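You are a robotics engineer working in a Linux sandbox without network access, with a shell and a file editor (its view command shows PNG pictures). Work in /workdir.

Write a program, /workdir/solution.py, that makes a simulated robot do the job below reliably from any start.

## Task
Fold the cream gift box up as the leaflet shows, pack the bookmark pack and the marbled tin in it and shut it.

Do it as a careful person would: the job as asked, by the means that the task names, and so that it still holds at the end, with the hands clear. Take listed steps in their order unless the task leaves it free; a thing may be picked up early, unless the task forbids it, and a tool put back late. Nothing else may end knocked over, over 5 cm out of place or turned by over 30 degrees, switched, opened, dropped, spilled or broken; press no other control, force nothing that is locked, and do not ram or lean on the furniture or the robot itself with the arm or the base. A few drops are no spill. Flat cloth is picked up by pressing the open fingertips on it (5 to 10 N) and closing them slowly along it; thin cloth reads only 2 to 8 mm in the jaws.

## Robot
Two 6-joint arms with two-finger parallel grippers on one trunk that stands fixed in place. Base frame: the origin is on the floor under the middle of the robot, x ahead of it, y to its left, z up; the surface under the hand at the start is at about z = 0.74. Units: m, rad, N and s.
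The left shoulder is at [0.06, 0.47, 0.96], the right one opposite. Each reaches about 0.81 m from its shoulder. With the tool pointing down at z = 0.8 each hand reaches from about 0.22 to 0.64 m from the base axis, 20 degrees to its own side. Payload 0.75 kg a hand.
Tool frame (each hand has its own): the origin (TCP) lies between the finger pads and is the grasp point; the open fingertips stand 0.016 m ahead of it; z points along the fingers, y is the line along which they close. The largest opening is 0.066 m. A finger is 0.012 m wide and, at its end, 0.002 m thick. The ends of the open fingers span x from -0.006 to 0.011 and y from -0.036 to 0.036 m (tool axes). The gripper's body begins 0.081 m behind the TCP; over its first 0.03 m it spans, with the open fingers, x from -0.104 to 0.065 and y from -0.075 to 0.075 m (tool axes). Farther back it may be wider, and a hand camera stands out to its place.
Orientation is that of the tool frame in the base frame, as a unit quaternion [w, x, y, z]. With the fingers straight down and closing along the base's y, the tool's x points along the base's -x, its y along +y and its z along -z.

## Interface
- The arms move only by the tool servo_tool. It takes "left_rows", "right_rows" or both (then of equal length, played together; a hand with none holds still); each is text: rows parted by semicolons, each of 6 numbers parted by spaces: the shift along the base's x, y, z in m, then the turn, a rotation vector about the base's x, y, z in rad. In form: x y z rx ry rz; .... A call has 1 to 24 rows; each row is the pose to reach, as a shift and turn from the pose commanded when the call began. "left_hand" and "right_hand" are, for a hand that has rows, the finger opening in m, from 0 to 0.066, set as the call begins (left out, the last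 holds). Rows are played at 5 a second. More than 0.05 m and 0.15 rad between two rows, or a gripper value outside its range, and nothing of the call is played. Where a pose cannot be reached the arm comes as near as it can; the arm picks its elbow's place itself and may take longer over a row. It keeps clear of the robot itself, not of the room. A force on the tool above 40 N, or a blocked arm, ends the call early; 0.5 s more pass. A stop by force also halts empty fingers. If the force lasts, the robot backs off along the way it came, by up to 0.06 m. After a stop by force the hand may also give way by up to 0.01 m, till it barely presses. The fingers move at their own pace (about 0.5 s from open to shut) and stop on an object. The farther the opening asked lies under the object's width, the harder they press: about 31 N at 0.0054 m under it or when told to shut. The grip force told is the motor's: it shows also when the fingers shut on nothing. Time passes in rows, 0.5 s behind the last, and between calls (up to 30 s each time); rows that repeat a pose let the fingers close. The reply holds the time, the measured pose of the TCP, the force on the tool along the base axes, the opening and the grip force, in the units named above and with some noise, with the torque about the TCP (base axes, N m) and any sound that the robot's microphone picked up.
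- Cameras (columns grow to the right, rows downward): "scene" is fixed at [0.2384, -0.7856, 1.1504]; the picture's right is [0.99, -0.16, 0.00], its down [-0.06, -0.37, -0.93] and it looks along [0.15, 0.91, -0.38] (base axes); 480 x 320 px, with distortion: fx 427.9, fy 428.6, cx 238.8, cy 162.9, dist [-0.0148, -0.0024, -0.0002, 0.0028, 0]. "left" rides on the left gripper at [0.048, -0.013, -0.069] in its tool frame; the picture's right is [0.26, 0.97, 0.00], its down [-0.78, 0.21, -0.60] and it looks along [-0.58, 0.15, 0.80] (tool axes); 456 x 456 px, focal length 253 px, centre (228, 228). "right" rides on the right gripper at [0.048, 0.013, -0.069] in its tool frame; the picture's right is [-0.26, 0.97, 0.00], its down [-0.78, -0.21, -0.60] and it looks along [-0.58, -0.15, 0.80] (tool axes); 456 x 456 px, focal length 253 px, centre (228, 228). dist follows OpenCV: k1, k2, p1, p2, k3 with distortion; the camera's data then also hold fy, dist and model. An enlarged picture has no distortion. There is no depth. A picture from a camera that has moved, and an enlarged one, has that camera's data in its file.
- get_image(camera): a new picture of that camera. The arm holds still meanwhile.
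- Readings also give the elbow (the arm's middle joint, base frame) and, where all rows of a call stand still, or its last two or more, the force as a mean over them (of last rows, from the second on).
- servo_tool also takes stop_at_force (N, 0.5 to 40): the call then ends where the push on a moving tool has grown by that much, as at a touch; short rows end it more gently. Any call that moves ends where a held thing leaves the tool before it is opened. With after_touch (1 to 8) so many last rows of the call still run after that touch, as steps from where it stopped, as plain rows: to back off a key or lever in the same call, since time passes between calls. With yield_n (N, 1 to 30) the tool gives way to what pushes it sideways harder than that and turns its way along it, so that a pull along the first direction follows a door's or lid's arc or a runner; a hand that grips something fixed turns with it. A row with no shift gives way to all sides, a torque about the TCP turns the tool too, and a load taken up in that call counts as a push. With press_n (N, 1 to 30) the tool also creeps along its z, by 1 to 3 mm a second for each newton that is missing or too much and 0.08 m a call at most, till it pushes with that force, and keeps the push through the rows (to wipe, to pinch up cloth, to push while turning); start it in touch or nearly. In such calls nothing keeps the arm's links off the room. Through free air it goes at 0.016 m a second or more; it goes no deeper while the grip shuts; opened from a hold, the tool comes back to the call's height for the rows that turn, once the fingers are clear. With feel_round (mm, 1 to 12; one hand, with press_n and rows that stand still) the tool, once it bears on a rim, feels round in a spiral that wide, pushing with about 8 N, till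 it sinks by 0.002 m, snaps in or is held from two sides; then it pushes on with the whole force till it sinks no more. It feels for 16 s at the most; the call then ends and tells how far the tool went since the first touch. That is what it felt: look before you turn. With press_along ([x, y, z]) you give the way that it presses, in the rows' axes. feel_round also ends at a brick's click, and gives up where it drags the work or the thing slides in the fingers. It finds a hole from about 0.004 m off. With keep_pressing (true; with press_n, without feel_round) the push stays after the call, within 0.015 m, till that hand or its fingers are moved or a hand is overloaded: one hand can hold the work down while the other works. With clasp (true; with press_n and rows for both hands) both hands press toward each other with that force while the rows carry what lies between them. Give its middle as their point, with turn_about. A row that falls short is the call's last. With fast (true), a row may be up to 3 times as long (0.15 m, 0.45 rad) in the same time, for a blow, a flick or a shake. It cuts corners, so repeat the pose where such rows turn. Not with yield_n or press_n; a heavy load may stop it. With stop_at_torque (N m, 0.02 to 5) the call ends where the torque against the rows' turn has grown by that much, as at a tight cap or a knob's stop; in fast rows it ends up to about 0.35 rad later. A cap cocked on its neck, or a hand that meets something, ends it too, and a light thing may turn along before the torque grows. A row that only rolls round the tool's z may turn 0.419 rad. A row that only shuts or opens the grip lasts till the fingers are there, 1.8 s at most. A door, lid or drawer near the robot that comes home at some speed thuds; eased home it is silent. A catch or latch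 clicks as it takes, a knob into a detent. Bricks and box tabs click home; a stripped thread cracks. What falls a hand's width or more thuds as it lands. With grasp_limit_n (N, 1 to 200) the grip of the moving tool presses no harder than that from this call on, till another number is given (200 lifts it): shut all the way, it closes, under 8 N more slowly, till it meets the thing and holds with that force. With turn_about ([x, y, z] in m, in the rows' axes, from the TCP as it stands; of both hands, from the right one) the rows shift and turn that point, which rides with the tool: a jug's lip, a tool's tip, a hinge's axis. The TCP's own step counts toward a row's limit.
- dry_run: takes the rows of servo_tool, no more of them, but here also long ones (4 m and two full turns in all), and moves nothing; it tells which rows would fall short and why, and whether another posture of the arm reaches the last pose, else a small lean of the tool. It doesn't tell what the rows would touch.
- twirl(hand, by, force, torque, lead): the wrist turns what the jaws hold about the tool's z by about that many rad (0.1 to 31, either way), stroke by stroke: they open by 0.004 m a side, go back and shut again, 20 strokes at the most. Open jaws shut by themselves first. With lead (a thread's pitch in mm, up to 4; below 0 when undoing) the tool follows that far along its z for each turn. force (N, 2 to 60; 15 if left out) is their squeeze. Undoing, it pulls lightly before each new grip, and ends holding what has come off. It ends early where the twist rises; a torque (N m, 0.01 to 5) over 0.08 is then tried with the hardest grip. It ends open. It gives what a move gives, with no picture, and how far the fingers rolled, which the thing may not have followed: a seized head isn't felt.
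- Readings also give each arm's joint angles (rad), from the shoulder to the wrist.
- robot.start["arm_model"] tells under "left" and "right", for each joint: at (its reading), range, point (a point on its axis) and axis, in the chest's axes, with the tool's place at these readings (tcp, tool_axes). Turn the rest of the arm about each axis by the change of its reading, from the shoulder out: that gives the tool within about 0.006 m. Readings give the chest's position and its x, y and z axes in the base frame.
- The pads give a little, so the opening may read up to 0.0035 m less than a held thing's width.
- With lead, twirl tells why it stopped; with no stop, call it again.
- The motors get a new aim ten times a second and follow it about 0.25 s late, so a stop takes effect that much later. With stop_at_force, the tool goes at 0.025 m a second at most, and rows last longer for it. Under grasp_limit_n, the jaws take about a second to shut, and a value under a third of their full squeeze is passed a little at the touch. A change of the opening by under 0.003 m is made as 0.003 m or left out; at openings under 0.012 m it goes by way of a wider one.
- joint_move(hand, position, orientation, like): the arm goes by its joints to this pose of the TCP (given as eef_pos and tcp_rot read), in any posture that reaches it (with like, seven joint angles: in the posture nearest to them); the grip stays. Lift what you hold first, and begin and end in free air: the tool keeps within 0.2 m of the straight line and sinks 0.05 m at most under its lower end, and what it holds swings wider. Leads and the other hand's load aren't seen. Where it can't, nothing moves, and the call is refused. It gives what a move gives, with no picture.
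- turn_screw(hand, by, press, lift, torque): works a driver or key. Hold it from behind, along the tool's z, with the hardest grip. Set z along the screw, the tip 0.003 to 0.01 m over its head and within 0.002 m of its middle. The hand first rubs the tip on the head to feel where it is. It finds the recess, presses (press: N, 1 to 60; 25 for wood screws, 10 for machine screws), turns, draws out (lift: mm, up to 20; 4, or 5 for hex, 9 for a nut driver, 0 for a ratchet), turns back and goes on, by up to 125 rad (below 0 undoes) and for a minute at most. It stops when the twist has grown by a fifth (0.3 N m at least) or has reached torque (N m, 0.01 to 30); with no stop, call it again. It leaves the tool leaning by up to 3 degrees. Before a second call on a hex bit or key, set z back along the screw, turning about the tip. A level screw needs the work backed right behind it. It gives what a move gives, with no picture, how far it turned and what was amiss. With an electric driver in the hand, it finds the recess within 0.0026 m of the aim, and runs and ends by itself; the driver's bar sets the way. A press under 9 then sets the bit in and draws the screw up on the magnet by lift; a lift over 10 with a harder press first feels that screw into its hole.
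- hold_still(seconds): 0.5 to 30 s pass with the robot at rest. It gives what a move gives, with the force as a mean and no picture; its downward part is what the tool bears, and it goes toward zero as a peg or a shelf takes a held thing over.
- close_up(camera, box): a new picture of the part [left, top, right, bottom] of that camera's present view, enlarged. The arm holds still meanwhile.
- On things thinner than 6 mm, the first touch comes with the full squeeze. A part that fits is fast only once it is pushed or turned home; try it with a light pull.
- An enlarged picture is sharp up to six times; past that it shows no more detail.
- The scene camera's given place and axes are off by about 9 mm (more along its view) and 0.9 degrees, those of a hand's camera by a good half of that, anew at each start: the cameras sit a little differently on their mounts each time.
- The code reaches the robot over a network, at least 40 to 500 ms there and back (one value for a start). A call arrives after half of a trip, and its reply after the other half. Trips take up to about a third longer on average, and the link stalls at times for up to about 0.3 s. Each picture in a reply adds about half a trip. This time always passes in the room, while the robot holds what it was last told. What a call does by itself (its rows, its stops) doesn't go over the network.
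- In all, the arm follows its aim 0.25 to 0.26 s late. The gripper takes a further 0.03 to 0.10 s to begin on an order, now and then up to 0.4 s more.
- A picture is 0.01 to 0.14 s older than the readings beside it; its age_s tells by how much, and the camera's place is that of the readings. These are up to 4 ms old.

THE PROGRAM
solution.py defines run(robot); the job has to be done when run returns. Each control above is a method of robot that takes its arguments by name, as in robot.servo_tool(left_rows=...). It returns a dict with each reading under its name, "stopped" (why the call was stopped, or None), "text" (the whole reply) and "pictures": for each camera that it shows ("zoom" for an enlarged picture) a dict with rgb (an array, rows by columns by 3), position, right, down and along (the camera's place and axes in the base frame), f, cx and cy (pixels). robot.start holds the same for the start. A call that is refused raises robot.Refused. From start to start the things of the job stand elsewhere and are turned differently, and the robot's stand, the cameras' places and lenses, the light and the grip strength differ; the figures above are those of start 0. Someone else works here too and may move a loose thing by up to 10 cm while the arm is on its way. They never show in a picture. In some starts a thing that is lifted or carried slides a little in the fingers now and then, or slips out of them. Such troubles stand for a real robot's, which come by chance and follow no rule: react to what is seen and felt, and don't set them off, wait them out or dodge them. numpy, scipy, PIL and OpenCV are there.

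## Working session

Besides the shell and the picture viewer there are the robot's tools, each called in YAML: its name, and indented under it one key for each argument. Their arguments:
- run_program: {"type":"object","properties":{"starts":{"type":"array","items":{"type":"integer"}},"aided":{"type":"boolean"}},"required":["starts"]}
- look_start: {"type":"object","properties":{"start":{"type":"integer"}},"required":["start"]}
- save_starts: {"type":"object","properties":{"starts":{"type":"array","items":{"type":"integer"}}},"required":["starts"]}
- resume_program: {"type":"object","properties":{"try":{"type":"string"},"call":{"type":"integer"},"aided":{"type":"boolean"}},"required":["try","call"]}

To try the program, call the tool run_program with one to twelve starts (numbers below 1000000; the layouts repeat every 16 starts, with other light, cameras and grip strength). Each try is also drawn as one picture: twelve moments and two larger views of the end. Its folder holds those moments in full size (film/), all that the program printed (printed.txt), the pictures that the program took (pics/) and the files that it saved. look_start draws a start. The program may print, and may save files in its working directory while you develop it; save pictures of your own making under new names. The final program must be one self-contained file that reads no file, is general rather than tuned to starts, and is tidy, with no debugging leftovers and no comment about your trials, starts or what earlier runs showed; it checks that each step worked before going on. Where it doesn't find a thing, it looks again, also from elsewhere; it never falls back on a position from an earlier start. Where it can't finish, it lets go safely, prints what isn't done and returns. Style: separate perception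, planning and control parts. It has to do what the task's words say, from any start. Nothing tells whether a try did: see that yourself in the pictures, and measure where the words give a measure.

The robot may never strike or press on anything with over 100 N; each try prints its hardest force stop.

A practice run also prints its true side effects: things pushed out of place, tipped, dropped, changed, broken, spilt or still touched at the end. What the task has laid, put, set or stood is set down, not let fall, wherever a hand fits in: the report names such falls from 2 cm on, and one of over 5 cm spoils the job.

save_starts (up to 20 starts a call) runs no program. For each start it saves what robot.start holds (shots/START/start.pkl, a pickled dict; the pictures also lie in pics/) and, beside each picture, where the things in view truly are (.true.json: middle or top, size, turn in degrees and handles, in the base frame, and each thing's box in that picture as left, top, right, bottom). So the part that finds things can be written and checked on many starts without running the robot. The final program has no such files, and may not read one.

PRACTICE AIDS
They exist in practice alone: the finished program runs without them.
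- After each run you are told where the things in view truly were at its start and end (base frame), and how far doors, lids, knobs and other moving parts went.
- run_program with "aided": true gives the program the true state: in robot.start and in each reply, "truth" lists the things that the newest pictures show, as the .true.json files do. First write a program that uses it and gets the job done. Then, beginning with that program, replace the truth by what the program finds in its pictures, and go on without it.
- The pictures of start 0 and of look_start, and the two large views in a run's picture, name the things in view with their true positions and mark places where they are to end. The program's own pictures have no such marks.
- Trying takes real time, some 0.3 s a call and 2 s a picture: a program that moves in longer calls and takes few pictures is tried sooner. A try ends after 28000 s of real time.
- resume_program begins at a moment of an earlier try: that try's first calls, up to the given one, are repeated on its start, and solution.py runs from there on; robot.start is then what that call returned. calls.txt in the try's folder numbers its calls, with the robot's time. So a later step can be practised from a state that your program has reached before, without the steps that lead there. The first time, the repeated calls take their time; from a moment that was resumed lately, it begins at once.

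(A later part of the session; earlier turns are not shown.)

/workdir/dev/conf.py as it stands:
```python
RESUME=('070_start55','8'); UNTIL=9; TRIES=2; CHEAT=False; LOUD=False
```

View /workdir/tmp/pv.png

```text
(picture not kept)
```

```bash
cd /workdir && cat src/d_planning.py
```

```text
# ======================================================================================
# Planning: the hands' gestures, in the box's frame
# ======================================================================================

# One go at folding up a panel that stands at less than `below`: how far the hand rolls, how far
# from the crease its standing finger may be, how far it closes, and for how many seconds it then
# pinches the panel far over so that the fold sets.
Claw = namedtuple('Claw', 'below roll inset closing pinch')
SIDE_CLAWS = (Claw(8, 32, 24, 0, 0), Claw(25, 42, 24, 0, 0), Claw(50, 46, 24, 0, 0), Claw(81, 46, 36, 18.3, 4))
WING_CLAWS = (Claw(20, 38, 24, 0, 0), Claw(88, 46, 33, 0, 4))
FLAP_CLAWS = (Claw(12, 38, 24, 0, 0), Claw(42, 46, 24, 35, 0))
STRIP_CLAWS = (Claw(3.5, 32, 24, 0, 0),)
# Roll, opening and press as a pinch is let go: little by little, since the fingers outrun the arm.
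RELEASE = ((44, 17, 5), (41, 22.5, 4), (38, 27.5, 3), (33, 32.5, 3), (28, 38, 2))

Site = namedtuple('Site', 'creases point outward length claws')
CLAW_SITES = {'far side': Site(('far side',), (HALF_WIDTH, 15), (1, 0), 47.2, SIDE_CLAWS),
              'near side': Site(('near side',), (-HALF_WIDTH, 0), (-1, 0), 47.2, SIDE_CLAWS),
              'strip': Site(('rim', 'inner'), (0, -117), (0, -1), 47.3, STRIP_CLAWS),
              'near wing': Site(('near wing',), (-WING_CREASE, 185), (-1, 0), 39, WING_CLAWS),
              'far wing': Site(('far wing',), (WING_CREASE, 185), (1, 0), 39, WING_CLAWS),
              'flap': Site(('flap',), (0, 236.5), (0, 1), FLAP, FLAP_CLAWS)}

Ear = namedtuple('Ear', 'hand x y closing lean')
EARS = {'near back ear': Ear('left', -1, 1, -1, (0, 0)), 'far back ear': Ear('left', 1, 1, -1, (0, 15)),
        'near front ear': Ear('right', -1, -1, 1, (0, 0)), 'far front ear': Ear('right', 1, -1, 1, (-8, -20))}

# Where and how one hand holds the box down while the other works.
Hold = namedtuple('Hold', 'hand point turn opening')
HOLD_FRONT_WALL = Hold('right', (0, -104, 5), hand_turn((-1, 0), (0, -42)), 60)
HOLD_BACK_WALL = Hold('left', (0, 106, 5), hand_turn((1, 0), (0, 40)), 60)
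HOLD_BASE_FROM_BEHIND = Hold('left', (0, 5, 5), hand_turn((1, 0), (0, 38)), 30)
HOLD_BASE_FROM_FRONT = Hold('right', (0, 4, 5), hand_turn((1, 0), (0, -30)), 60)
HOLD_RIM_LOW = Hold('right', (0, -56, 49), hand_turn((0, 1), (0, -50)), 0)
PRESS_LID = Hold('right', (0, -35, 51), hand_turn((-1, 0), (0, -20)), 60)


def pressing(hold, force=0.):
    return aim(hold.point, hold.turn, push=-force * UP)


def dragging(hold, spots, force, friction=.5):
    """Aims that press on a thing and overcome its friction on the table, from the second spot on."""
    ways = unit(np.diff(to_world(spots, hold.point)[:, 0], axis=0))
    return [aim(to_world(spot, hold.point)[0], frame_of(spot)[0] @ hold.turn, push=force * (friction * way - UP))
            for spot, way in zip(spots[1:], ways)]


def springback(peak):
    """The angle at which a crease comes to rest after it was folded to `peak`."""
    return max(0., .56 * (peak - 12))


def claw_aim(site, inset, roll, opening, height=0., press=0., pull=0.):
    """One finger stands on the card, `inset` from the crease. The other lies beyond the free
    edge, and lifts it as the hand rolls."""
    outward = np.array(site.outward)
    point = [*(site.point - inset * outward), height + 2.5 + 2 * sind(max(roll, 0))]
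    return aim(point, hand_turn(abs(outward), -roll * outward), -outward.sum() * opening / 2,
               [*(-pull * outward), -press])


def claw_opening(length, height, standing, roll):
    """The opening at which a rolled claw holds a panel whose edge began at `height`."""
    return standing * cosd(roll) + np.sqrt(max(length ** 2 - (height + standing * sind(roll)) ** 2, 0))


def ear_aim(ear, angle, height=30., outward=0., force=0.):
    """The fingers stand astride an ear that is turned in by `angle`."""
    along = np.array([-ear.x * sind(angle), ear.y * cosd(angle)])
    ahead = np.array([-ear.x * cosd(max(angle, 0)), -ear.y * sind(max(angle, 0))])
    point = np.array([ear.x * (HALF_WIDTH + outward), ear.y * EAR_CREASE]) + 42 * along
    return aim([*point, height], hand_turn(ear.closing * ahead, along * (along @ ear.lean)),
               push=[*(force * ahead), 0])


def strip_point(front, rim, inner, along, off=CARD / 2):
    """(y, z) of a point of the inner wall, `along` from its crease and `off` toward its outside."""
    total = front + rim + inner
    return np.array([-HALF_DEPTH, CARD / 2]) + (WALL * heading(180 - front) + RIM * heading(180 - front - rim)
                                                + along * heading(180 - total) + off * heading(270 - total))


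def strip_contact(front, rim, inner, along=32, off=3.4):
    """(y, z) of the fingertip that pushes the front wall up: at first with its flank under the
    inner wall's edge, later with its tip on that wall."""
    if front + rim + inner < 70:
        return strip_point(front, rim, inner, INNER) - 12 * heading(110) - 3 * heading(20)
    return strip_point(front, rim, inner, along, off)


FRONT_CREASES = ('front', 'rim', 'inner')
TABS, LOCKED = 2, (89.5, 80, 98)
# How the three creases come to rest, the farther they were folded.
FRONT_STATES = ((0, 8, 0), (15, 12, 2), (30, 15, 3), (45, 18, 5), (48, 30, 15), (50, 42, 30), (50, 53, 54), LOCKED)

# (y, z) and push of the shut fingertips as they get under the inner wall's edge and lift it.
SCOOP = (((-180, 2), (0, 0)), ((-168, 2), (0, 0)), ((-162.5, 2), (2, -1.5)), ((-161, 6), (4, 1)),
         ((-158.5, 13), (4, 1)), ((-155.5, 22), (4, 1)), ((-151.5, 31), (4, 1)))
# The way of the leading finger as it raises the front wall, folds the inner wall over the rim,
# and takes it down inside. The fingers open little by little, since they outrun the arm.
Fold = namedtuple('Fold', 'front rim inner along off lean opening push')
FOLD_OVER = ([Fold(front, 14 + front / 15, 10, 32, 3.4, 40, 0, (2, 0)) for front in (28, 36, 44)],
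             [Fold(52, 17.5, 10, 32, 3.4, 40, 13, (1.5, 0))],
             [Fold(60, 18, 10, 32, 3.4, 40, 24, (1.5, 0))],
             [Fold(68, 18.5, 10, 32, 3.4, 40, 34, (1.5, 0))],
             [Fold(78, 19, 10, 32, 3.4, 40, 44, (1.5, 0)), Fold(88, 20, 10, 32, 3.4, 40, 44, (1.5, 0))],
             [Fold(88, 30, 14, 32, 3.4, 34, 44, (1.5, -1)), Fold(88, 42, 14, 32, 3.4, 31.6, 44, (1.5, -1))],
             [Fold(86, 56, 17, 32, 3, 27, 44, (1, -3)), Fold(84, 70, 20, 33, 2.5, 22, 44, (0, -4))])
FOLD_DOWN = (Fold(85, 82, 22, 33, 2, 12, 44, (0, -4)), Fold(86, 90, 30, 33, 1.4, 0, 39, (0, -4)),
             Fold(89, 92, 58, 33, 1.4, -3, 27, (0, -3)))


def fold_aim(pose, front=0., rim=0., inner=0.):
    """The aim for a pose, where the creases already rest at the given angles."""
    pose = pose._replace(front=max(front, pose.front))
    if rim + inner > pose.rim + pose.inner:
        pose = pose._replace(rim=rim, inner=inner, lean=min(pose.lean, np.interp(rim + inner, (30, 90), (40, 22))))
    return midline_aim(strip_contact(*pose[:5]), -pose.lean, pose.opening / 2, pose.push)


def wall_aim(front, force=0.):
    """The trailing finger pushes the front wall from outside, and the leading one stays above it."""
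    point = np.array([-HALF_DEPTH, CARD / 2]) + 36 * heading(180 - front) + 2.5 * heading(270 - front)
    return midline_aim(point, -np.interp(front, (60, 85), (42, 30)), -22, force * heading(90 - front))


def lid_point(back, lid, along, off=0.):
    """(y, z) of a point of the lid, `along` from its crease and `off` toward its inside."""
    return (np.array([HALF_DEPTH, CARD / 2]) + WALL * heading(back) + along * heading(back + lid)
            + off * heading(back + lid + 90))


def midline_aim(point, lean, finger=0., push=(0, 0)):
    """An aim on the box's midline, given as (y, z), with the fingers closing along y."""
    return aim([0, *point], hand_turn((0, 1), (0, lean)), finger, [0, *push])


def wing_aim(back, lid, force=0.):
    """The fingers pinch the near wing, to lift the lid and the back wall by it."""
    turn = hand_turn((1, 0), (0, .6 * min(0, 62 - back - lid)))
    return aim([-WING_CREASE, *lid_point(back, lid, 92, 22)], turn, push=[0, *(force * heading(back + lid + 100))])


def lid_aim(back, lid, along, lean, force=0., gap=0.):
    """The leading finger pushes the lid from behind: at first with its flank on the lid's far
    edge, later with its tip. The other finger trails, to back up the back wall."""
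    slope = max(back + lid, 110 - lean)
    point = (lid_point(back, lid, LID + CARD / 2, -CARD / 2) - (LID + CARD / 2 - along) * heading(slope)
             + 2 * heading(slope - 90) + [gap, 0])
    return midline_aim(point, lean, -32, force * heading(back + lid + 90))


LID_CREASES = ('back', 'lid', 'flap')
# How these creases come to rest: before the lid was swung over, sprung open again, ajar, and shut.
LID_STATES = ((36, 0, 48), (42, 22, 50), (48, 45, 55), (75, 65, 70), (88, 78, 92), (88, 91, 90))

LEANING = 86  # the back wall, once the wings have hooked behind its ears
# The slope of the lid and the angle of its flap while the flap is tucked in behind the front wall.
TUCK_IN = ([(151, 87), (152, 95), (153, 100)], [(157, 101), (161, 101), (164, 100)], [(167, 98), (170, 95)])
LOW_LID = 159  # the slope from which on the flap reaches the rim
BEFORE_FLAP, BEFORE_RIM = midline_aim((-110, 120), -45), midline_aim((-95, 62), -40)


def lowering_aim(slope, force=3.5):
    """The leading finger presses on the lid, and the trailing one stands behind the back wall."""
    point = lid_point(LEANING, slope - LEANING, -54 / cosd(slope), -2)
    return midline_aim(point, 35, -32, force * heading(slope + 90))


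def flap_aim(slope, flap, gap=0., force=0.):
    """The shut fingertips push the flap toward the box, and stay clear of its free edge."""
    along, way = np.interp(slope, (156, 170), (26, 17)), slope + flap
    point = lid_point(LEANING, slope - LEANING, LID) + along * heading(way) + (gap + 1) * heading(way - 90)
    return midline_aim(point, -40, push=force * heading(way + 90))


# ======================================================================================
# Planning: where the box has to lie, and how things get there
# ======================================================================================

LOWEST_JOINTS = np.array([-2.5, -.3, .35, -2.85, .2, -2.9])
HIGHEST_JOINTS = np.array([2.5, 1.15, 2.9, 2.85, 2.1, 2.9])
BODY_FRONT, BODY_TOP = 168., 875.
REACH_OF_STANDING = TABLE + 300
SLIGHT_TURN = 4.


def excess(amount):
    return np.maximum(amount, 0)


def strain(hand, aims, spots, ground=None, margin=0., body_margin=0.):
    """By about how many mm the aims, given in the frame of each spot, are out of reach or
    too near the robot's body or anything that stands."""
    axes, origin = frame_of(np.atleast_2d(spots))
    total = np.zeros(len(origin))
    for goal in aims:
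        tcp, turn = axes @ goal.tcp + origin, axes @ goal.turn
        joints = joints_for(hand, tcp, turn)
        beyond = np.maximum(joints - HIGHEST_JOINTS, LOWEST_JOINTS - joints)
        balls, radii = tcp[:, None] + HAND_BALLS[:, :3] @ np.swapaxes(turn, 1, 2), HAND_BALLS[:, 3]
        inside = np.minimum(BODY_FRONT - balls[..., 0], BODY_TOP - balls[..., 2]) + radii + body_margin
        if ground:
            low = balls[..., 2] < REACH_OF_STANDING
            inside = np.maximum(inside, np.where(low, radii - ground.clearance(balls), -99))
        total += excess(200 * beyond.max(1) + margin) + excess(inside.max(1) + margin)
    return total


class Station:
    """What a piece of work asks of the box's spot: reach for the hands, and table under them."""

    SPOTS = grid(range(340, 521, 10), range(-80, 241, 10), range(-20, 21, 5))

    def __init__(self, usual, aims, presses):
        self.usual, self.aims, self.presses = np.array(usual), aims, np.array(presses, float)

    def strain(self, spots, box, ground, margin=0.):
        spots = np.atleast_2d(spots)
        total = sum(strain(hand, [goal for name, goal in self.aims if name == hand], spots, ground, margin)
                    for hand in HANDS)
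        total += excess(margin + 8 - ground.support(to_world(spots, self.presses))).max(1)
        return total + excess(margin + 5 - ground.clearance(to_world(spots, box.corners()))).max(1)

    def suits(self, box, ground, margin=0.):
        near = abs(wrapped(box.spot[2])) < 25 and np.linalg.norm(box.spot[:2] - self.usual) < 150
        return near and self.strain(box.spot, box, ground, margin)[0] < 1

    def costs(self, box, ground):
        return 5 * self.strain(self.SPOTS, box, ground, 10) + 20 * self.strain(self.SPOTS, box, ground)


def best_spot(stations, box, ground):
    """A spot that suits the first of the stations, and as many of the next ones as can be."""
    spots, first = Station.SPOTS, stations[0]
    costs = first.costs(box, ground) + np.linalg.norm(spots[:, :2] - first.usual, axis=1) + 3 * abs(spots[:, 2])
    costs += 20 * (abs(wrapped(spots[:, 2] - box.spot[2])) > SLIGHT_TURN)
    later = np.zeros(len(spots))
    for station in stations[1:]:
        later = np.maximum(later, np.minimum(station.costs(box, ground), 80))
        costs += later
    return spots[costs.argmin()]


def claw_station(usual, name):
    site = CLAW_SITES[name]
    stances = (14, -2.5, WIDE), (24, 25, 50), (site.claws[-1].inset, site.claws[-1].roll, 25)
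    return Station(usual, [('left', claw_aim(site, *stance)) for stance in stances], [claw_aim(site, 14, 0, 0).tip])


def held_station(usual, hold, hand, aims):
    return Station(usual, [(hold.hand, pressing(hold))] + [(hand, goal) for goal in aims],
                   [np.add(hold.point, [side, 0, 0]) for side in (-30, 30)])


def ear_station(usual, hold, names):
    aims = [ear_aim(EARS[name], angle) for name in names for angle in range(0, 161, 20)]
    return held_station(usual, hold, EARS[names[0]].hand, aims)


BACK_EARS, FRONT_EARS = ('near back ear', 'far back ear'), ('near front ear', 'far front ear')
STATIONS = {
    'near side': claw_station((395, 120), 'near side'),
    'far side': claw_station((405, 120), 'far side'),
    'strip': claw_station((390, 120), 'strip'),
    'back ears': ear_station((390, 10), HOLD_FRONT_WALL, BACK_EARS),
    'front ears': ear_station((385, -5), HOLD_BACK_WALL, FRONT_EARS),
    'front': held_station((390, 40), HOLD_BASE_FROM_BEHIND, 'right',
                          [midline_aim((-175, 5), -40), midline_aim((-63, 17), 5)]),
    'near wing': claw_station((400, 20), 'near wing'),
    'far wing': claw_station((400, 20), 'far wing'),
    'flap': claw_station((400, 20), 'flap'),
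    'back': held_station((400, 20), HOLD_BASE_FROM_FRONT, 'left', [wing_aim(0, 0), wing_aim(80, 8)]),
    'pack': Station((390, 0), [('right', aim((x, 0, 8), hand_turn((1, 0), (0, lean))))
                               for x, lean in ((-33, 0), (32, -10))], [(-50, 0, 0), (50, 0, 0)]),
    'shut': held_station((400, 20), HOLD_RIM_LOW, 'left', [lid_aim(34, 0, 85, 42, gap=25), lowering_aim(180)])}


def route(start, shift, turn, pivot):
    """Spots along which a thing's point `pivot` shifts, and the thing turns about it."""
    parts = np.linspace(0, 1, 2 + int(max(np.linalg.norm(shift) / 15, abs(turn) / 3.5)))
    yaws = start[2] + turn * parts
    path = to_world(start, pivot)[0, :2] + np.outer(parts, shift)
    return np.c_[path - (about(2, yaws * DEG) @ pivot)[:, :2], yaws]


def crowding(box, spots, ground, others):
    """By how much the box lacks room at the spots, all told."""
    points = to_world(spots, box.corners())
    room = np.minimum(ground.clearance(points), points[..., 0] - BODY_FRONT + 30)
    for other in others:
        room = np.minimum(room, np.linalg.norm(points[..., :2] - other.spot[:2], axis=2) - other.radius)
    return excess(15 - np.minimum(room.min(1), ground.support(to_world(spots, BLANK_MIDDLE))[:, 0] - 90)).sum()


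def turning_place(box, turn, ground, others):
    """Where the middle of the blank has room to turn between the two hands, and which way round."""
    middle = to_world(box.spot, BLANK_MIDDLE)[0, :2]

    def cost(option):
        place, way = option
        spots = route(box.spot + np.r_[place - middle, 0], np.zeros(2), way, BLANK_MIDDLE)[::2]
        return crowding(box, spots, ground, others) + .5 * np.linalg.norm(place - [380, 30]) + .3 * abs(way)

    return min(itertools.product(grid(range(340, 481, 20), range(-30, 171, 20)), (turn, turn - 360 * np.sign(turn))), key=cost)


def stroke_worth(hold, spots, ground):
    """How many of the spots a hand can follow as it presses on a thing, and how easily."""
    strains = strain(hold.hand, [pressing(hold)], spots, ground, body_margin=15)
    tips = np.add(hold.point, np.outer([-.5, .5], hold.opening * hold.turn[:, 1]))
    strains += excess(10 - ground.support(to_world(spots, tips)).min(1))
    axes, origin = frame_of(spots)
    joints = joints_for(hold.hand, axes @ pressing(hold).tcp + origin, axes @ hold.turn)
    strains[1:] += abs(np.diff(joints, axis=0)).max(1) > 1
    count = np.argmax(np.r_[strains, 1] > 0)
    return count, .5 * hold.turn[2, 2] ** 2 - joints[:max(count, 1), 1].max() - .1 * abs(joints[0, 5])


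def one_handed_stroke(holds, spots, ground):
    """The hold that takes a thing farthest along the spots, and how far."""
    best = max(holds, key=lambda hold: stroke_worth(hold, spots, ground))
    return [best], stroke_worth(best, spots, ground)[0]


def two_handed_stroke(holds, spots, ground):
    """A hold for each hand, well apart so that they can turn the thing, and how far they take it."""
    rated = sorted(((stroke_worth(hold, spots, ground), hold) for hold in holds), key=lambda pair: pair[0])
    best_at = {(hold.hand, *hold.point[:2]): (worth, hold) for worth, hold in rated}
    options = [((0, 0), [])]
    for (left_worth, left), (right_worth, right) in itertools.product(best_at.values(), repeat=2):
        balls = [HAND_BALLS[:, :3] @ hold.turn.T + pressing(hold).tcp for hold in (left, right)]
        gaps = np.linalg.norm(balls[0][:, None] - balls[1], axis=2) - HAND_BALLS[:, 3] - HAND_BALLS[:, 3:]
        if (left.hand, right.hand) == HANDS and gaps.min() > 45:
            apart = (to_world(spots, left.point) - to_world(spots, right.point))[:, 0]
            count = min(left_worth[0], right_worth[0], np.argmax(np.r_[apart[:, 1], 0] < 90))
            options.append(((count, left_worth[1] + right_worth[1] + np.linalg.norm(apart[0]) / 400), [left, right]))
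    (count, _), pair = max(options, key=lambda option: option[0])
    return pair, count


def drag_holds(hands, points, opening, leans):
    return [Hold(hand, np.add(point, 3 * abs(sind(lean)) * UP), hand_turn(heading(way), lean * heading(way + 90)), opening)
            for hand, point, way, lean in itertools.product(hands, points, range(0, 360, 45), leans)]


def turning_holds(box):
    """The ways for two hands to press on the box, as far as it is folded."""
    if max(box.values[3:]) < 5:
        points = mirrored((60, -140), (115, -90), (115, 90), (60, 210)) + [(0, -30), (0, 140)]
        return drag_holds(HANDS, [(x, y, 3) for x, y in points], 16, (-35, -18, 0, 18))
    holds = [HOLD_FRONT_WALL] if box['front'] < 5 else [HOLD_BASE_FROM_FRONT]
    return holds + [Hold('left', (0, y, 3.5), hand_turn((1, 0), (0, lean)), 40)
                    for y in (150, 190) for lean in (0, 15) if box['back'] < 5]


def shifting_holds(box):
    """The ways for one hand to press on the box: near its middle, else it would swing round."""
    if max(box.values[3:]) < 5:
        return drag_holds(HANDS, [(0, 50, 3)], 60, (-35, -18, 0, 18))
    return drag_holds(HANDS, [(0, 15, 3)], 44, (-12, 0, 12))


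def box_stroke(box, goal, ground, others):
    """The holds and the spots for sliding the box toward `goal`. It turns under two hands only."""
    middle, end = (to_world(spot, BLANK_MIDDLE)[0, :2] for spot in (box.spot, goal))
    turn = wrapped(goal[2] - box.spot[2])
    if abs(turn) > SLIGHT_TURN:
        for place in (end, (end + middle) / 2, middle):
            spots = route(box.spot, place - middle, turn, BLANK_MIDDLE)
            holds, count = two_handed_stroke(turning_holds(box), spots, ground)
            if count == len(spots) and (abs(turn) < 20 or not crowding(box, spots[1:], ground, others)):
                return holds, spots[1:]
        place, turn = turning_place(box, turn, ground, others)
        if np.linalg.norm(place - middle) > 30:
            end = place
        else:
            spots = route(box.spot, place - middle, turn, BLANK_MIDDLE)
            holds, count = two_handed_stroke(turning_holds(box), spots, ground)
            if count > 1:
                return holds, spots[1:count]
    spots = route(box.spot, end - middle, 0, BLANK_MIDDLE)
    holds, count = one_handed_stroke(shifting_holds(box), spots, ground)
    return holds, spots[1:count]


def item_stroke(item, goal, ground):
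    spots = route(item.spot, goal[:2] - item.spot[:2], wrapped(goal[2] - item.spot[2]), np.zeros(3))
    holds, count = one_handed_stroke(drag_holds(['right'], [(0, 0, item.height + 1)], 24, (-20, 0, 20)), spots, ground)
    return holds, spots[1:count]


def is_in_the_way(item):
    """Whether an item lies where the blank or the hands need the room."""
    x, y, _ = to_world(item.spot, item.corners()).T
    return np.any((y > -188) & (y < 420) & (x < 600))


def is_in_box(item, box):
    return np.all(abs(to_local(box.spot, to_world(item.spot, [0, 0, 0])[0])[:2]) < [HALF_WIDTH, HALF_DEPTH])


def outline_in(box, item):
    return to_local(box.spot, to_world(item.spot, item.corners()))[:, :2]


def room_for(item, box, items):
    """The corners of the part of the box that an item may take. The first leaves room for the second."""
    first, second = items
    low, high = INSIDE.copy()
    if item is first:
        high[0] -= second.width + 15
    else:
        low[0] = outline_in(box, first)[:, 0].max()
    return np.array([low, high])


def is_packed(item, box, items):
    low, high = room_for(item, box, items)
    outline = outline_in(box, item)
    return np.all(outline > low - 1) and np.all(outline < high + 1)


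def parking_spot(item, ground, things):
    """A free spot for an item, to the right of the work and within easy reach."""
    spots = grid(range(300, 521, 15), range(-380, -244, 15), [0.])
    spots[:, 2] = item.spot[2] if item.is_round else min((-90, 90, -270, 270), key=lambda yaw: abs(yaw - item.spot[2]))
    paths = np.linspace(item.spot, spots, 12)
    room = np.minimum(ground.support(spots) - item.length / 2 - 10, ground.clearance(spots) - 100)
    for other in things:
        outline = to_world(other.spot, other.corners())[:, :2]
        gaps = np.linalg.norm(paths[..., None, :2] - outline, axis=3).min(2) - item.length / 2
        room = np.minimum(room, np.minimum(gaps[-1] - 45, gaps[3:].min(0)))
    return spots[np.argmin(10 * excess(-room) + np.linalg.norm(spots[:, :2] - [400, -290], axis=1))]


def packing_moves(item, box, place, ground, things):
    """The aim at which the right hand takes an item, in the item's frame; the one at which it sets
    it down at `place`, in the box's frame; and the item's yaw there. None if it cannot be taken."""
    def grip(point, way, lean, spot):
        """An aim, how awkward it is, and the wrist's roll there."""
        goal = aim(point + (4 + 5 * abs(sind(lean))) * UP, hand_turn(heading(way), lean * heading(way + 90)))
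        placed = goal.at(spot)
        balls = np.vstack([(0, 36, 6, 6), (0, -36, 6, 6), HAND_BALLS[4:] + [0, 0, 0, 5]])
        room = np.min([thing.distances(balls[:, :3] @ placed.turn.T + placed.tcp) for thing in things], 0) - balls[:, 3]
        cost = excess(-room.min()) + strain('right', [goal], spot, ground, 4)[0]
        return goal, way, cost, joints_for('right', placed.tcp, placed.turn)[5]

    options = []
    for lean in range(-25, 26, 5):
        takes = [grip(item.level * UP, way, lean, item.spot) for way in range(0, 360, 20 if item.is_round else 180)]
        puts = [grip(np.r_[place, CARD], way, lean, box.spot) for way in range(0, 360, 90 if item.is_round else 180)]
        for (take, way, cost, roll), (put, end_way, end_cost, end_roll) in itertools.product(takes, puts):
            effort = .05 * abs(lean) + .3 * abs(roll - end_roll)
            options.append((cost + end_cost + effort, cost + end_cost, take, put, end_way - way))
    _, cost, take, put, yaw = min(options, key=lambda option: option[0])
    return (take, put, yaw) if cost < 6 else None


SEARCH_PLACES = ((300, 220), (520, 220), (420, 380), (420, 20))
SLANTS = np.array([row for row in grid(range(0, 61, 12), range(0, 360, 30), range(0, 360, 30)) if row[0] or not row[1]])
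SIGHTS = np.array([hand_turn(heading(roll), slant * heading(way)) for slant, way, roll in SLANTS])
CAMERA_PLACE = np.array([48., 0., -69.])  # in the tool frame


def viewpoints(hand, target, distances, count, floor, ground, other_arm, near=None, slant=0.):
    """Aims from which a hand's camera sees `target`, above its fingers in the picture: first one
    at about that `slant` and close to the aim `near`, then ones that differ most."""
    sights, slants = np.tile(SIGHTS, (len(distances), 1, 1)), np.tile(SLANTS[:, 0], len(distances))
    ranges = np.repeat(distances, len(SIGHTS))
    eyes, turns = target - ranges[:, None] * sights[..., 2], sights @ about(1, 20 * DEG)
    tcps = eyes - turns @ CAMERA_PLACE
    joints = joints_for(hand, tcps, turns)
    balls, radii = tcps[:, None] + HAND_BALLS[:, :3] @ np.swapaxes(turns, 1, 2), HAND_BALLS[:, 3]
    x, y, z = np.moveaxis(balls, -1, 0)
    side = np.sign(SHOULDER[hand][1])
    aside = ground.clearance(balls) - 15 if ground else np.minimum(600 - x, max(330, side * target[1] + 120) - side * y)
    centres, sizes = other_arm
    apart = np.min(np.linalg.norm(balls[:, :, None] - centres, axis=3) - sizes, 2)
    room = np.min([z - floor, np.maximum(x - BODY_FRONT, z - BODY_TOP) - 20, aside, apart - 45, side * y + 190], 0) - radii
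    usable = (room.min(1) > 0) & np.all((joints > LOWEST_JOINTS + [0, 0, .4, .9, .25, .3])
                                        & (joints < HIGHEST_JOINTS - [0, .05, 0, .9, .05, .3]), 1)
    if not usable.any():
        raise Trouble('the %s hand has no view of the work' % hand)
    along = np.clip(np.einsum('nkd,nd->nk', centres - eyes[:, None], sights[..., 2]), 0, ranges[:, None])
    beside = np.linalg.norm(eyes[:, None] + along[..., None] * sights[:, None, :, 2] - centres, axis=2) - sizes
    costs = abs(slants - slant) * (1 + 2 * (slants < slant)) + .1 * abs(ranges - distances[0]) + excess(50 - beside.min(1)) + 1e6 * ~usable
    weights = [3, 2, 2, 1.2, 1.5, .6]
    usual = joints * [1, 1, 1, 1, 1, 0] if near is None else joints_for(hand, near.tcp, near.turn)
    chosen = [np.argmin(costs + 15 * np.linalg.norm((joints - usual) * weights, axis=1))]
    gaps = np.where(costs < costs.min() + 45, np.inf, -1)
    while len(chosen) < count:
        gaps = np.minimum(gaps, np.linalg.norm((joints - joints[chosen[-1]]) * weights, axis=1))
        chosen.append(gaps.argmax())
    return [aim_of_tool(tcps[k], turns[k]) for k in chosen[:1] + sorted(chosen[1:], key=lambda k: joints[k, 5])]


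def parked(hand):
    return aim((330, 270 * np.sign(SHOULDER[hand][1]), TABLE + 200), hand_turn((0, 1)))
```

```bash
cd /workdir && cat src/e_control.py; cat tools/claw1.py
```

```text
# ======================================================================================
# Control
# ======================================================================================

STIFFNESS = np.array([70., 290., 250., 35., 130., 8.])  # of the joints, in N m / rad
DRIFT = np.diag([.003] * 3 + [.006] * 3) ** 2  # of a command that the robot has set anew
ROWS_PER_CALL = 24
FULL_SQUEEZE = 200


def jacobian(hand, joints):
    """How the TCP shifts (in m) and turns with each joint."""
    tcp, _, axes, pivots = arm_frames(hand, joints)
    return np.vstack([np.cross(axes, tcp - pivots).T / 1000, axes.T])


def gravity_torques(hand, joints):
    tcp, turn, axes, pivots = arm_frames(hand, joints)
    centres = np.array([pivots[1:3].mean(0), pivots[2:4].mean(0), tcp - turn @ [10, 0, 115]])
    weights = np.array([7.8, 6.9, 7.4]) * (np.arange(6)[:, None] <= [1, 2, 5])
    return np.einsum('jk,jkn,jn->j', weights, np.cross(centres - pivots[:, None], -UP) / 1000, axes)


def steps_between(first, second, step, turn_step):
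    turn = np.linalg.norm(rotvec(second.turn @ first.turn.T)) / DEG
    return int(np.ceil(max(np.linalg.norm(second.tcp - first.tcp) / step, turn / turn_step, 1)))


def subdivided(starts, ends, step, turn_step):
    """Equally many aims for each hand, from after its start up to its end."""
    count = max(steps_between(starts[hand], ends[hand], step, turn_step) for hand in ends)
    return [{hand: starts[hand].toward(ends[hand], k / count) for hand in ends} for k in range(1, count + 1)]


def swing(hand, start, end, pace):
    """Aims along which all joints turn evenly, by up to `pace` each time, and so stay in their
    ranges. None of them is lower than the straight line."""
    ends = [joints_for(hand, goal.tcp, goal.turn) for goal in (start, end)]
    count = 2 + int(max(np.linalg.norm(end.tip - start.tip) / 200, abs(ends[1] - ends[0]).max(),
                        1.5 * np.linalg.norm(end.turn[:, 2] - start.turn[:, 2])) / pace)
    aims = [aim_of_tool(*tool_pose(hand, joints)) for joints in np.linspace(*ends, count)]
    heights = np.linspace(start.tip[2], end.tip[2], count)
    return [goal.raised(max(0, height - goal.tip[2])) for goal, height in zip(aims, heights)][1:-1] + [end]


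class Arm:
    """An arm with soft joints. They stay behind their command by an offset, by sag, by friction
    and by the load; the arm learns the first three as it moves, and commands that much ahead."""

    def __init__(self, hand, start):
        self.hand = hand
        self.read(start)
        self.eye = HandEye(hand, *tool_pose(hand, self.joints), stated_camera(start['pictures'][hand]))
        self.lag = np.r_[np.zeros(6), 0, -1.5, -3, -10, -20, -2, 2.5, 16, 8, 6, 6, 4] / 1000
        self.covariance = np.diag(np.r_[np.zeros(6), .01, 1.5, 3, 10, 15, 3, 1, 4, 3, 3, 3, 3] / 1000) ** 2
        self.signs, self.trim = np.zeros(6), np.zeros(3)
        self.anchor()

    def read(self, reply):
        turn = Rotation.from_quat(np.roll(reply[self.hand + '_tcp_rot'], -1)).as_matrix()
        self.joints = joints_for(self.hand, 1000 * np.array(reply[self.hand + '_eef_pos']), turn)
        self.opening = 1000 * reply[self.hand + '_width']
        self.is_flipped = reply[self.hand + '_joint angles'][5] < 0

    @property
    def pose(self):
        return aim_of_tool(*self.eye.tool(self.joints)).shifted(self.eye.bias)

    def balls(self):
        """Centres and radii of balls that fill the hand and the arm."""
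        tcp, turn, _, pivots = arm_frames(self.hand, self.joints + self.eye.offsets(self.joints))
        links = np.vstack([np.linspace(pivots[3], pivots[2], 8), np.linspace(pivots[2], pivots[1], 8)])
        return np.vstack([HAND_BALLS[:, :3] @ turn.T + tcp, links]), np.r_[HAND_BALLS[:, 3], np.full(16, 40)]

    def anchor(self):
        """Follows the robot where it drops its command for the measured pose."""
        self.due, self.run, self.goal = self.joints, np.zeros(6), self.pose
        self.command = self._command(self.joints, np.zeros(6), 0)
        self.covariance[:6, :6] += DRIFT

    def fall_short(self, command):
        """Follows the robot where it has come only as near to a command as it can."""
        goal, pose = self.goal, self.pose
        self.command = aim(command.tip + pose.tip - goal.tip, pose.turn @ goal.turn.T @ command.turn)
        self.goal = goal._replace(tip=pose.tip, turn=pose.turn)
        self.covariance[:6, :6] += DRIFT
        if self.is_flipped or np.linalg.norm(pose.tip - goal.tip) > 25:
            raise Trouble('the %s hand does not reach its aim' % self.hand)

    def command_for(self, goal):
        true = joints_for(self.hand, goal.tcp + self.trim - self.eye.bias, goal.turn)
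        due = true - self.eye.offsets(true)
        change, self.due = due - self.due, due
        self.run = np.where(change * self.run >= 0, self.run + change, change)
        turned = abs(self.run) > .0015
        turned[1:3] &= goal.force[2] > -3
        self.signs = np.where(turned, np.sign(self.run), self.signs)
        load = jacobian(self.hand, due).T @ np.r_[goal.force, goal.torque] / STIFFNESS
        return self._command(due, self.signs, load)

    def learn(self, before):
        """Learns from the joints that came, slowly and freely, from `before` to where they are."""
        behind = joints_for(self.hand, self.command.tcp, self.command.turn) - self.joints
        moved = (abs(self.run) > .012) & ((self.joints - before) * self.signs > .008)
        noises = np.array([1.5, 2, 3, 4, 4, 4]) / 1000
        for terms, lag, noise in zip(self._lag_terms(self.joints, self.signs)[moved], behind[moved], noises[moved]):
            gain = self.covariance @ terms / (terms @ self.covariance @ terms + noise ** 2)
            self.lag += gain * (lag - terms @ self.lag)
            self.covariance -= np.outer(gain, terms @ self.covariance)

    def _command(self, joints, signs, load):
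        tcp, turn = tool_pose(self.hand, joints + self._lag_terms(joints, signs)[:, 6:] @ self.lag[6:] + load)
        return aim_of_tool(tcp + 1000 * self.lag[:3], turn @ rotation(self.lag[3:6]))

    def _lag_terms(self, joints, signs):
        forward = jacobian(self.hand, joints)
        inverse = forward.T @ np.linalg.inv(forward @ forward.T + 1e-6 * np.eye(6))
        return np.c_[inverse[:, :3], inverse[:, 3:] @ tool_pose(self.hand, joints)[1],
                     np.diag(gravity_torques(self.hand, joints)), np.diag(signs)]


class Motion:
    """Moves the two arms."""

    def __init__(self, robot):
        self.robot, self.clicks = robot, 0
        self.arms = {hand: Arm(hand, robot.start) for hand in HANDS}

    def call(self, control, **arguments):
        try:
            reply = getattr(self.robot, control)(**arguments)
        except self.robot.Refused as refusal:
            raise Trouble('the robot refused: %s' % refusal)
        if 'left_eef_pos' in reply:
            for arm in self.arms.values():
                arm.read(reply)
        self.clicks += ''.join(re.findall('heard: (.*)', reply['text'])).count('click')
        return reply

    def move(self, paths, openings=None, step=35., turn_step=8.4, hold=0, squeeze=None, lead=None,
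             fast=False, carrying=False):
        """Takes hands through their lists of aims, and stays at the last for `hold` rows.
        With `lead`, that part of what a fingertip then misses is added to its next aims."""
        steps, last = [], {hand: self.arms[hand].goal for hand in paths}
        for k in range(max(map(len, paths.values()))):
            following = {hand: path[min(k, len(path) - 1)] for hand, path in paths.items()}
            steps += subdivided(last, following, step, turn_step)
            last = following
        settings = {hand + '_hand': float(np.clip(opening, 0, WIDE)) / 1000
                    for hand, opening in (openings or {}).items() if opening is not None}
        settings.update({'grasp_limit_n': squeeze} if squeeze else {}, **{'fast': True} if fast else {})
        for hand in paths:
            self.arms[hand].trim *= lead is not None
        steps += [last] * hold
        while steps:
            steps = self._play(steps, settings, carrying)
        for hand in paths:
            arm = self.arms[hand]
            arm.trim = np.clip(arm.trim + (lead or 0) * (last[hand].tip - arm.pose.tip), -12, 12)

    def _play(self, steps, settings, carrying):
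        """Plays steps till they end or the robot cuts a call short, and returns those left over."""
        arms = [self.arms[hand] for hand in steps[0]]
        limits = (148, 25.2) if settings.get('fast') else (49, 8.5)
        rows, owners, states, commands = [], [], [], [{arm.hand: arm.command for arm in arms}]
        for k, goals in enumerate(steps):
            commands.append({arm.hand: arm.command_for(goals[arm.hand]) for arm in arms})
            rows += subdivided(*commands[-2:], *limits)
            owners += [k] * (len(rows) - len(owners))
            states.append({arm.hand: (goals[arm.hand], arm.due, arm.run, arm.signs) for arm in arms})
        for first in range(0, len(rows), ROWS_PER_CALL):
            chunk = rows[first:first + ROWS_PER_CALL]
            texts = {arm.hand + '_rows': ';'.join(self._row(arm.command, row[arm.hand]) for row in chunk) for arm in arms}
            reply = self.call('servo_tool', **texts, **settings)
            cut = reply['stopped'] or ' '.join(re.findall(r'\w+ hand out of reach.*', reply['text']))
            row = first + min(int(re.search(r'row (\d+)|$', cut).group(1) or len(chunk)), len(chunk)) - 1
            for arm in arms:
                arm.command = rows[row][arm.hand]
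                arm.goal, arm.due, arm.run, arm.signs = states[owners[row]][arm.hand]
            if reply['stopped']:
                return self._resume(steps[owners[row]:], reply['stopped'], carrying)
            if cut:
                for arm in arms:
                    if arm.hand + ' hand out of reach' in cut:
                        arm.fall_short(commands[owners[row] + 1][arm.hand])
                return steps[owners[row] + 1:]
        return []

    def _resume(self, steps, stop, carrying):
        """The steps to go on with after a stop, at which the robot drops both arms' commands."""
        pressing_hands = {hand: arm.goal for hand, arm in self.arms.items() if arm.goal.force.any()}
        for arm in self.arms.values():
            arm.anchor()
        if carrying or 'left the tool' not in stop:
            raise Trouble(stop)
        return [{**pressing_hands, **goals} for goals in steps]

    @staticmethod
    def _row(origin, command):
        numbers = np.r_[(command.tcp - origin.tcp) / 1000, rotvec(command.turn @ origin.turn.T)]
        return ' '.join('%.5f' % number for number in numbers)

    def travel(self, hand, goal, floor, opening, signs=None):
        """Brings a free hand to its aim, keeping above `floor` on the way. It arrives slowly:
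        from above, or with the joints turning as `signs` says."""
        arm, end = self.arms[hand], goal.raised(22)
        if signs is not None:
            end = aim_of_tool(*tool_pose(hand, joints_for(hand, goal.tcp, goal.turn) - .035 * signs))
        start, over = (pose.raised(max(0, floor - pose.tip[2])) for pose in (arm.goal, end))
        path = [start] + swing(hand, start, over, .3)
        if end.tip[2] < floor:
            path += [over, end]
        self.move({hand: path}, {hand: opening}, step=75, turn_step=25, squeeze=FULL_SQUEEZE, fast=True)
        before = arm.joints
        self.move({hand: [goal]}, step=8, turn_step=1.5)
        if np.allclose(arm.goal.tip, goal.tip):
            arm.learn(before)

    def rise(self, hand, height):
        """Takes the load off a hand and lifts it straight up, to `height` above the table."""
        goal = self.arms[hand].goal
        self.move({hand: [goal.raised(6), goal.raised(max(12, TABLE + height - goal.tip[2]))]})

    def back_out(self, hand, floor):
        """Opens a hand, wherever it is, and draws it back along its fingers."""
        goal = self.arms[hand].goal.raised(2)
        if goal.tip[2] < floor:
            self.move({hand: [goal]})
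            self.move({hand: [goal, goal, goal.shifted(-45 * goal.turn[:, 2])]}, {hand: WIDE}, step=15, squeeze=FULL_SQUEEZE)
            self.rise(hand, floor - TABLE)

    def unflip(self, hand):
        """Brings a raised arm whose wrist has turned over back to its posture at the start."""
        arm, start = self.arms[hand], self.robot.start
        if arm.is_flipped:
            self.call('joint_move', hand=hand, position=start[hand + '_eef_pos'], orientation=start[hand + '_tcp_rot'],
                      like=start[hand + '_joint angles'])
            arm.anchor()
import re,sys,glob
import numpy as np
pat=re.compile(r'\s+(\d+) t\d+ L n(\d+) at \[(.*?)\] miss \[(.*?)\] w([\d.]+) F\[(.*?)\](?: g(\d+))? \| (.*)')
V=lambda s: np.array(s.split(),float)
R=[]
for g in sys.argv[1:]:
  for d in sorted(glob.glob('runs/'+g)):
    L=[pat.match(l) for l in open(d+"/log.txt") if " R n" not in l]; L=[(int(m[1]),int(m[2]),V(m[3]),V(m[4]),float(m[5]),V(m[6]),dict((k,int(v)) for k,v in re.findall(r'(\w+)=(-?\d+)',m[8])),m[7]) for m in L if m]
    out={}
    for a,b,c in zip(L,L[1:],L[2:]):
        if a[4]>64 and a[5][2]>12 and b[1]==4 and b[0]==a[0]+1 and c[0]==a[0]+2 and b[4]<65.5:
            x,y=a[2][:2]
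            k='fl' if y>215 else 'ri' if y<-100 else ('nw' if x<0 else 'fw') if y>150 else 'ns' if x<0 else 'fs'
            i=int(k in('fl','ri')); s=np.sign(a[2][i]); edge=dict(fl=275.7,ri=164.3,nw=126,fw=126,ns=138.7,fs=138.7)[k]
            if a[6].get(k,0)<12: R.append((k,c[6].get(k,0),'%s %s:%d %d>%d w%.1f>%.0f g%s gap0 %.1f gap1 %.1f z%.1f F%.0f>%.0f'%(k,d[-2:],a[0],a[6].get(k,0),c[6].get(k,0),b[4],c[4],b[7],s*a[2][i]+a[4]/2-edge,s*b[2][i]+b[4]/2-edge,a[2][2],a[5][2],b[5][2])))
for r in sorted(R): print(r[2])
```

```bash
cd /workdir && cat dev/h1.py; python3 tools/claw1.py '071*'
```

```text
# ---------------- dev harness
import pickle,os,time,traceback,json
exec(open('/workdir/dev/conf.py').read())
NAMES={'front':'front wall','rim':'wall top','inner':'inner wall','back':'back wall','lid':'lid','flap':'lid flap'}
for _a,_b in (('near','left'),('far','right')):
    NAMES.update({_a+' side':_b+' side',_a+' front ear':_b+' front ear',_a+' back ear':_b+' back ear',_a+' wing':_b+' lid wing'})
SHORT={k:''.join(w[0] for w in k.split()) if ' ' in k else k[:2] for k in NAMES}
class H: pass
H.truth={}; H.nr=0; H.calls=0; H.time=0; H.looks=0; H.fresh=set()
def log(*a):
    with open('log.txt','a') as f: f.write(' '.join(map(str,a))+'\n')
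def say(*a): print(*a); log(*a)
def note(r):
    if r.get('truth'): H.fresh=set()
    for t in r.get('truth',[]):
        n=t['name'].replace('cream gift box','').strip() or 'box'; H.truth[n]=t; H.fresh.add(n)
    H.time=r.get('time',H.time)
def true_angles(): return {k:H.truth[n]['now'] for k,n in NAMES.items() if n in H.truth}
def true_spot():
    T=H.truth; loc={'left side':(-91.5,0),'right side':(91.5,0),'front wall':(0,-66.6),'back wall':(0,66.6)}
    ns=[n for n in loc if n in H.fresh]
    if len(ns)<2: return np.full(3,np.nan)
    A=np.array([loc[n] for n in ns]); B=1000*np.array([T[n]['pivot'][:2] for n in ns]); a=A-A.mean(0);bb=B-B.mean(0)
    y=np.arctan2((a[:,0]*bb[:,1]-a[:,1]*bb[:,0]).sum(),(a*bb).sum()); return np.r_[B.mean(0)-about(2,y)[:2,:2]@A.mean(0),y/DEG]
def angles_text(): return ' '.join('%s=%.0f'%(SHORT[k],v) for k,v in true_angles().items() if abs(v)>1.5 and NAMES[k] in H.fresh)
class Pk(pickle.Pickler):
    def persistent_id(s,o):
        if o is H.robot: return 'robot'
        if isinstance(o,type) and globals().get(o.__name__) is o: return o.__name__
class Un(pickle.Unpickler):
    def persistent_load(s,n): return H.robot if n=='robot' else globals()[n]
def dump(o,p):
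    with open(p,'wb') as f: Pk(f).dump(o)
_call=Motion.call
def call(self,c,**k):
    H.calls+=1; r=_call(self,c,**k); note(r)
    if c=='servo_tool':
        hs=[h for h in HANDS if h+'_rows' in k]; sp=H.job.box.spot; A=frame_of(sp)[0]
        extra=[l for l in r['text'].split('\n') if 'heard' in l or 'out of reach' in l]
        log('  %d t%.0f'%(H.calls,H.time),*['%s n%d at %s miss %s w%.1f F%s g%.0f'%(h[0].upper(),k[h+'_rows'].count(';')+1,to_local(sp,self.arms[h].pose.tip),(self.arms[h].pose.tip-H.goals[h].tip)@A,self.arms[h].opening,np.round(np.array(r[h+'_ft_force'])@A),r[h+'_finger_force']) for h in hs],'|',angles_text(),*extra)
        if r['stopped']: (log if 'left the tool' in r['stopped'] else say)('STOP',H.calls,r['stopped'][11:200].replace('the commanded pose is now the measured one','').replace('the force on the tool passed its limit at',''))
        elif any('reach' in l for l in extra): H.nr+=1; (say if H.nr<3 else log)('REACH',H.calls,extra[-1][:5],extra[-1][62:130])
    return r
Motion.call=call
_play=Motion._play
def play(self,steps,*a): H.goals=steps[-1]; return _play(self,steps,*a)
Motion._play=play
_shoot=Watch.shoot
def shoot(self,hand): H.shot=_shoot(self,hand); return H.shot
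Watch.shoot=shoot
_adopt=Watch._adopt
def adopt(self,thing,fit): H.fits.append(fit); return _adopt(self,thing,fit)
Watch._adopt=adopt; H.fits=[]
_look=Watch.look
def look(self,hand,thing,searches=(NEAR,),load=None,guesses=({},)):
    prior=(thing.values.copy(),thing.doubts.copy()); H.fits=[]; eye=pickle.loads(pickle.dumps((self.arms[hand].eye.errors,self.arms[hand].eye.bias)))
    t0=time.process_time(); ok=_look(self,hand,thing,searches,load,guesses); H.looks+=1; f=H.fits[-1]; v=self.view(H.shot)
    dump(dict(rgb=H.shot.picture['rgb'],camera=v.camera,hidden=v.hidden,name=thing.name,prior=prior,fit=f,ok=ok,searches=searches,guesses=guesses,level=thing.level,others=[(o.name,o.values.copy(),o.level) for o in self.others(thing)],truth=true_angles(),fresh=[k for k in NAMES if NAMES[k] in H.fresh],spot=true_spot()),'look%03d.pkl'%H.calls)
    s='LOOK %d %s %s ok=%d q=%.2f n=%d tries=%d cpu%.1f spot %s d%s bias %s'%(H.calls,hand[0],thing.name,ok,quality(f),len(f.seen),len(H.fits),time.process_time()-t0,f.values[:3],f.values[:3]-prior[0][:3],self.arms[hand].eye.bias)
    bad=not ok
    if thing.creases:
        e=f.values[:3]-true_spot(); e[2]=wrapped(e[2]); s+=' err %s'%e
        for k,a in true_angles().items():
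            i=thing.index[k]
            if NAMES[k] in H.fresh and (abs(a)>1.5 or abs(f.values[i])>1.5):
                s+=' %s=%.0f/%.0f~%.0f'%(SHORT[k],f.values[i],a,f.doubts[i]); bad|=abs(f.values[i]-a)>max(7,3*f.doubts[i]) and k not in('rim','inner')
            if CHEAT and NAMES[k] in H.fresh: thing.expect(k,a,2 if a>3 else .5)
    else:
        t=H.truth.get(thing.name) or H.truth.get('marbled tin'); s+=' true %s %.0f'%(1000*np.array(t['centre']),t['yaw']) if t else ''
    (say if bad and LOUD else log)(s); return ok
Watch.look=look
_sight=Watch.sight_blank
def sight(self,shot):
    ok=_sight(self,shot); log('SIGHT',H.calls,shot.hand[0],ok,self.box.spot,true_spot()); return ok
Watch.sight_blank=sight
_take=Job.take
def print(*a,**k):
    import builtins
    if a and a[0]=='Trouble:': a=a+('@%d'%H.calls,); log(*a)
    builtins.print(*a,**k)
def run(robot):
    np.set_printoptions(precision=1,suppress=True,linewidth=250); H.robot=robot; first=0
    if RESUME:
        first=int(str(RESUME[1]).strip('f'))
        with open('/workdir/runs/%s/ck%02d%s.pkl'%(RESUME[0],first,'f'*('f' in str(RESUME[1]))),'rb') as f: job,H.calls,H.truth=Un(f).load()
        for t,n in zip([job.box]+job.watch.items,(make_box(),make_pack(),make_tin())): t.slabs=n.slabs; t.is_red=n.is_red
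        exec(globals().get('PATCH',''))
    else: note(robot.start); job=Job(robot)
    H.job=job; steps=job.steps()
    if globals().get('EXP'):
        try: exec(open('/workdir/dev/'+EXP).read(),globals())
        except Exception: say(traceback.format_exc()[-700:])
        return
    try:
        for k,(name,step) in enumerate(steps):
            if k<first or k>=UNTIL: continue
            dump((job,H.calls,H.truth),'ck%02d.pkl'%k); log('== STEP',k,name,'call',H.calls); c0=H.calls
            ok=job.take(step,TRIES)
            if not ok: job.take(job.recover); dump((job,H.calls,H.truth),'ck%02df.pkl'%k); log('== STEP',str(k)+'f','failed call',H.calls); raise Trouble('')
            say('%d %s @%d-%d t%.0f'%(k,name.split()[-1],c0,H.calls,H.time),job.box.spot,angles_text())
        dump((job,H.calls,H.truth),'ck%02d.pkl'%min(UNTIL,len(steps)))
        if UNTIL>=len(steps): job.recover()
    except Trouble as e: say('FAILED',k,name,'@',H.calls,e,angles_text())
    except Exception: say(traceback.format_exc()[-900:])
fl 55:449 0>56 w59.2>46 g12 gap0 4.8 gap1 1.0 z0.0 F22>20
fw 55:422 0>42 w58.4>36 g12 gap0 5.2 gap1 0.6 z1.3 F21>19
nw 55:395 0>52 w56.9>42 g13 gap0 6.9 gap1 -0.6 z2.4 F30>25
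```

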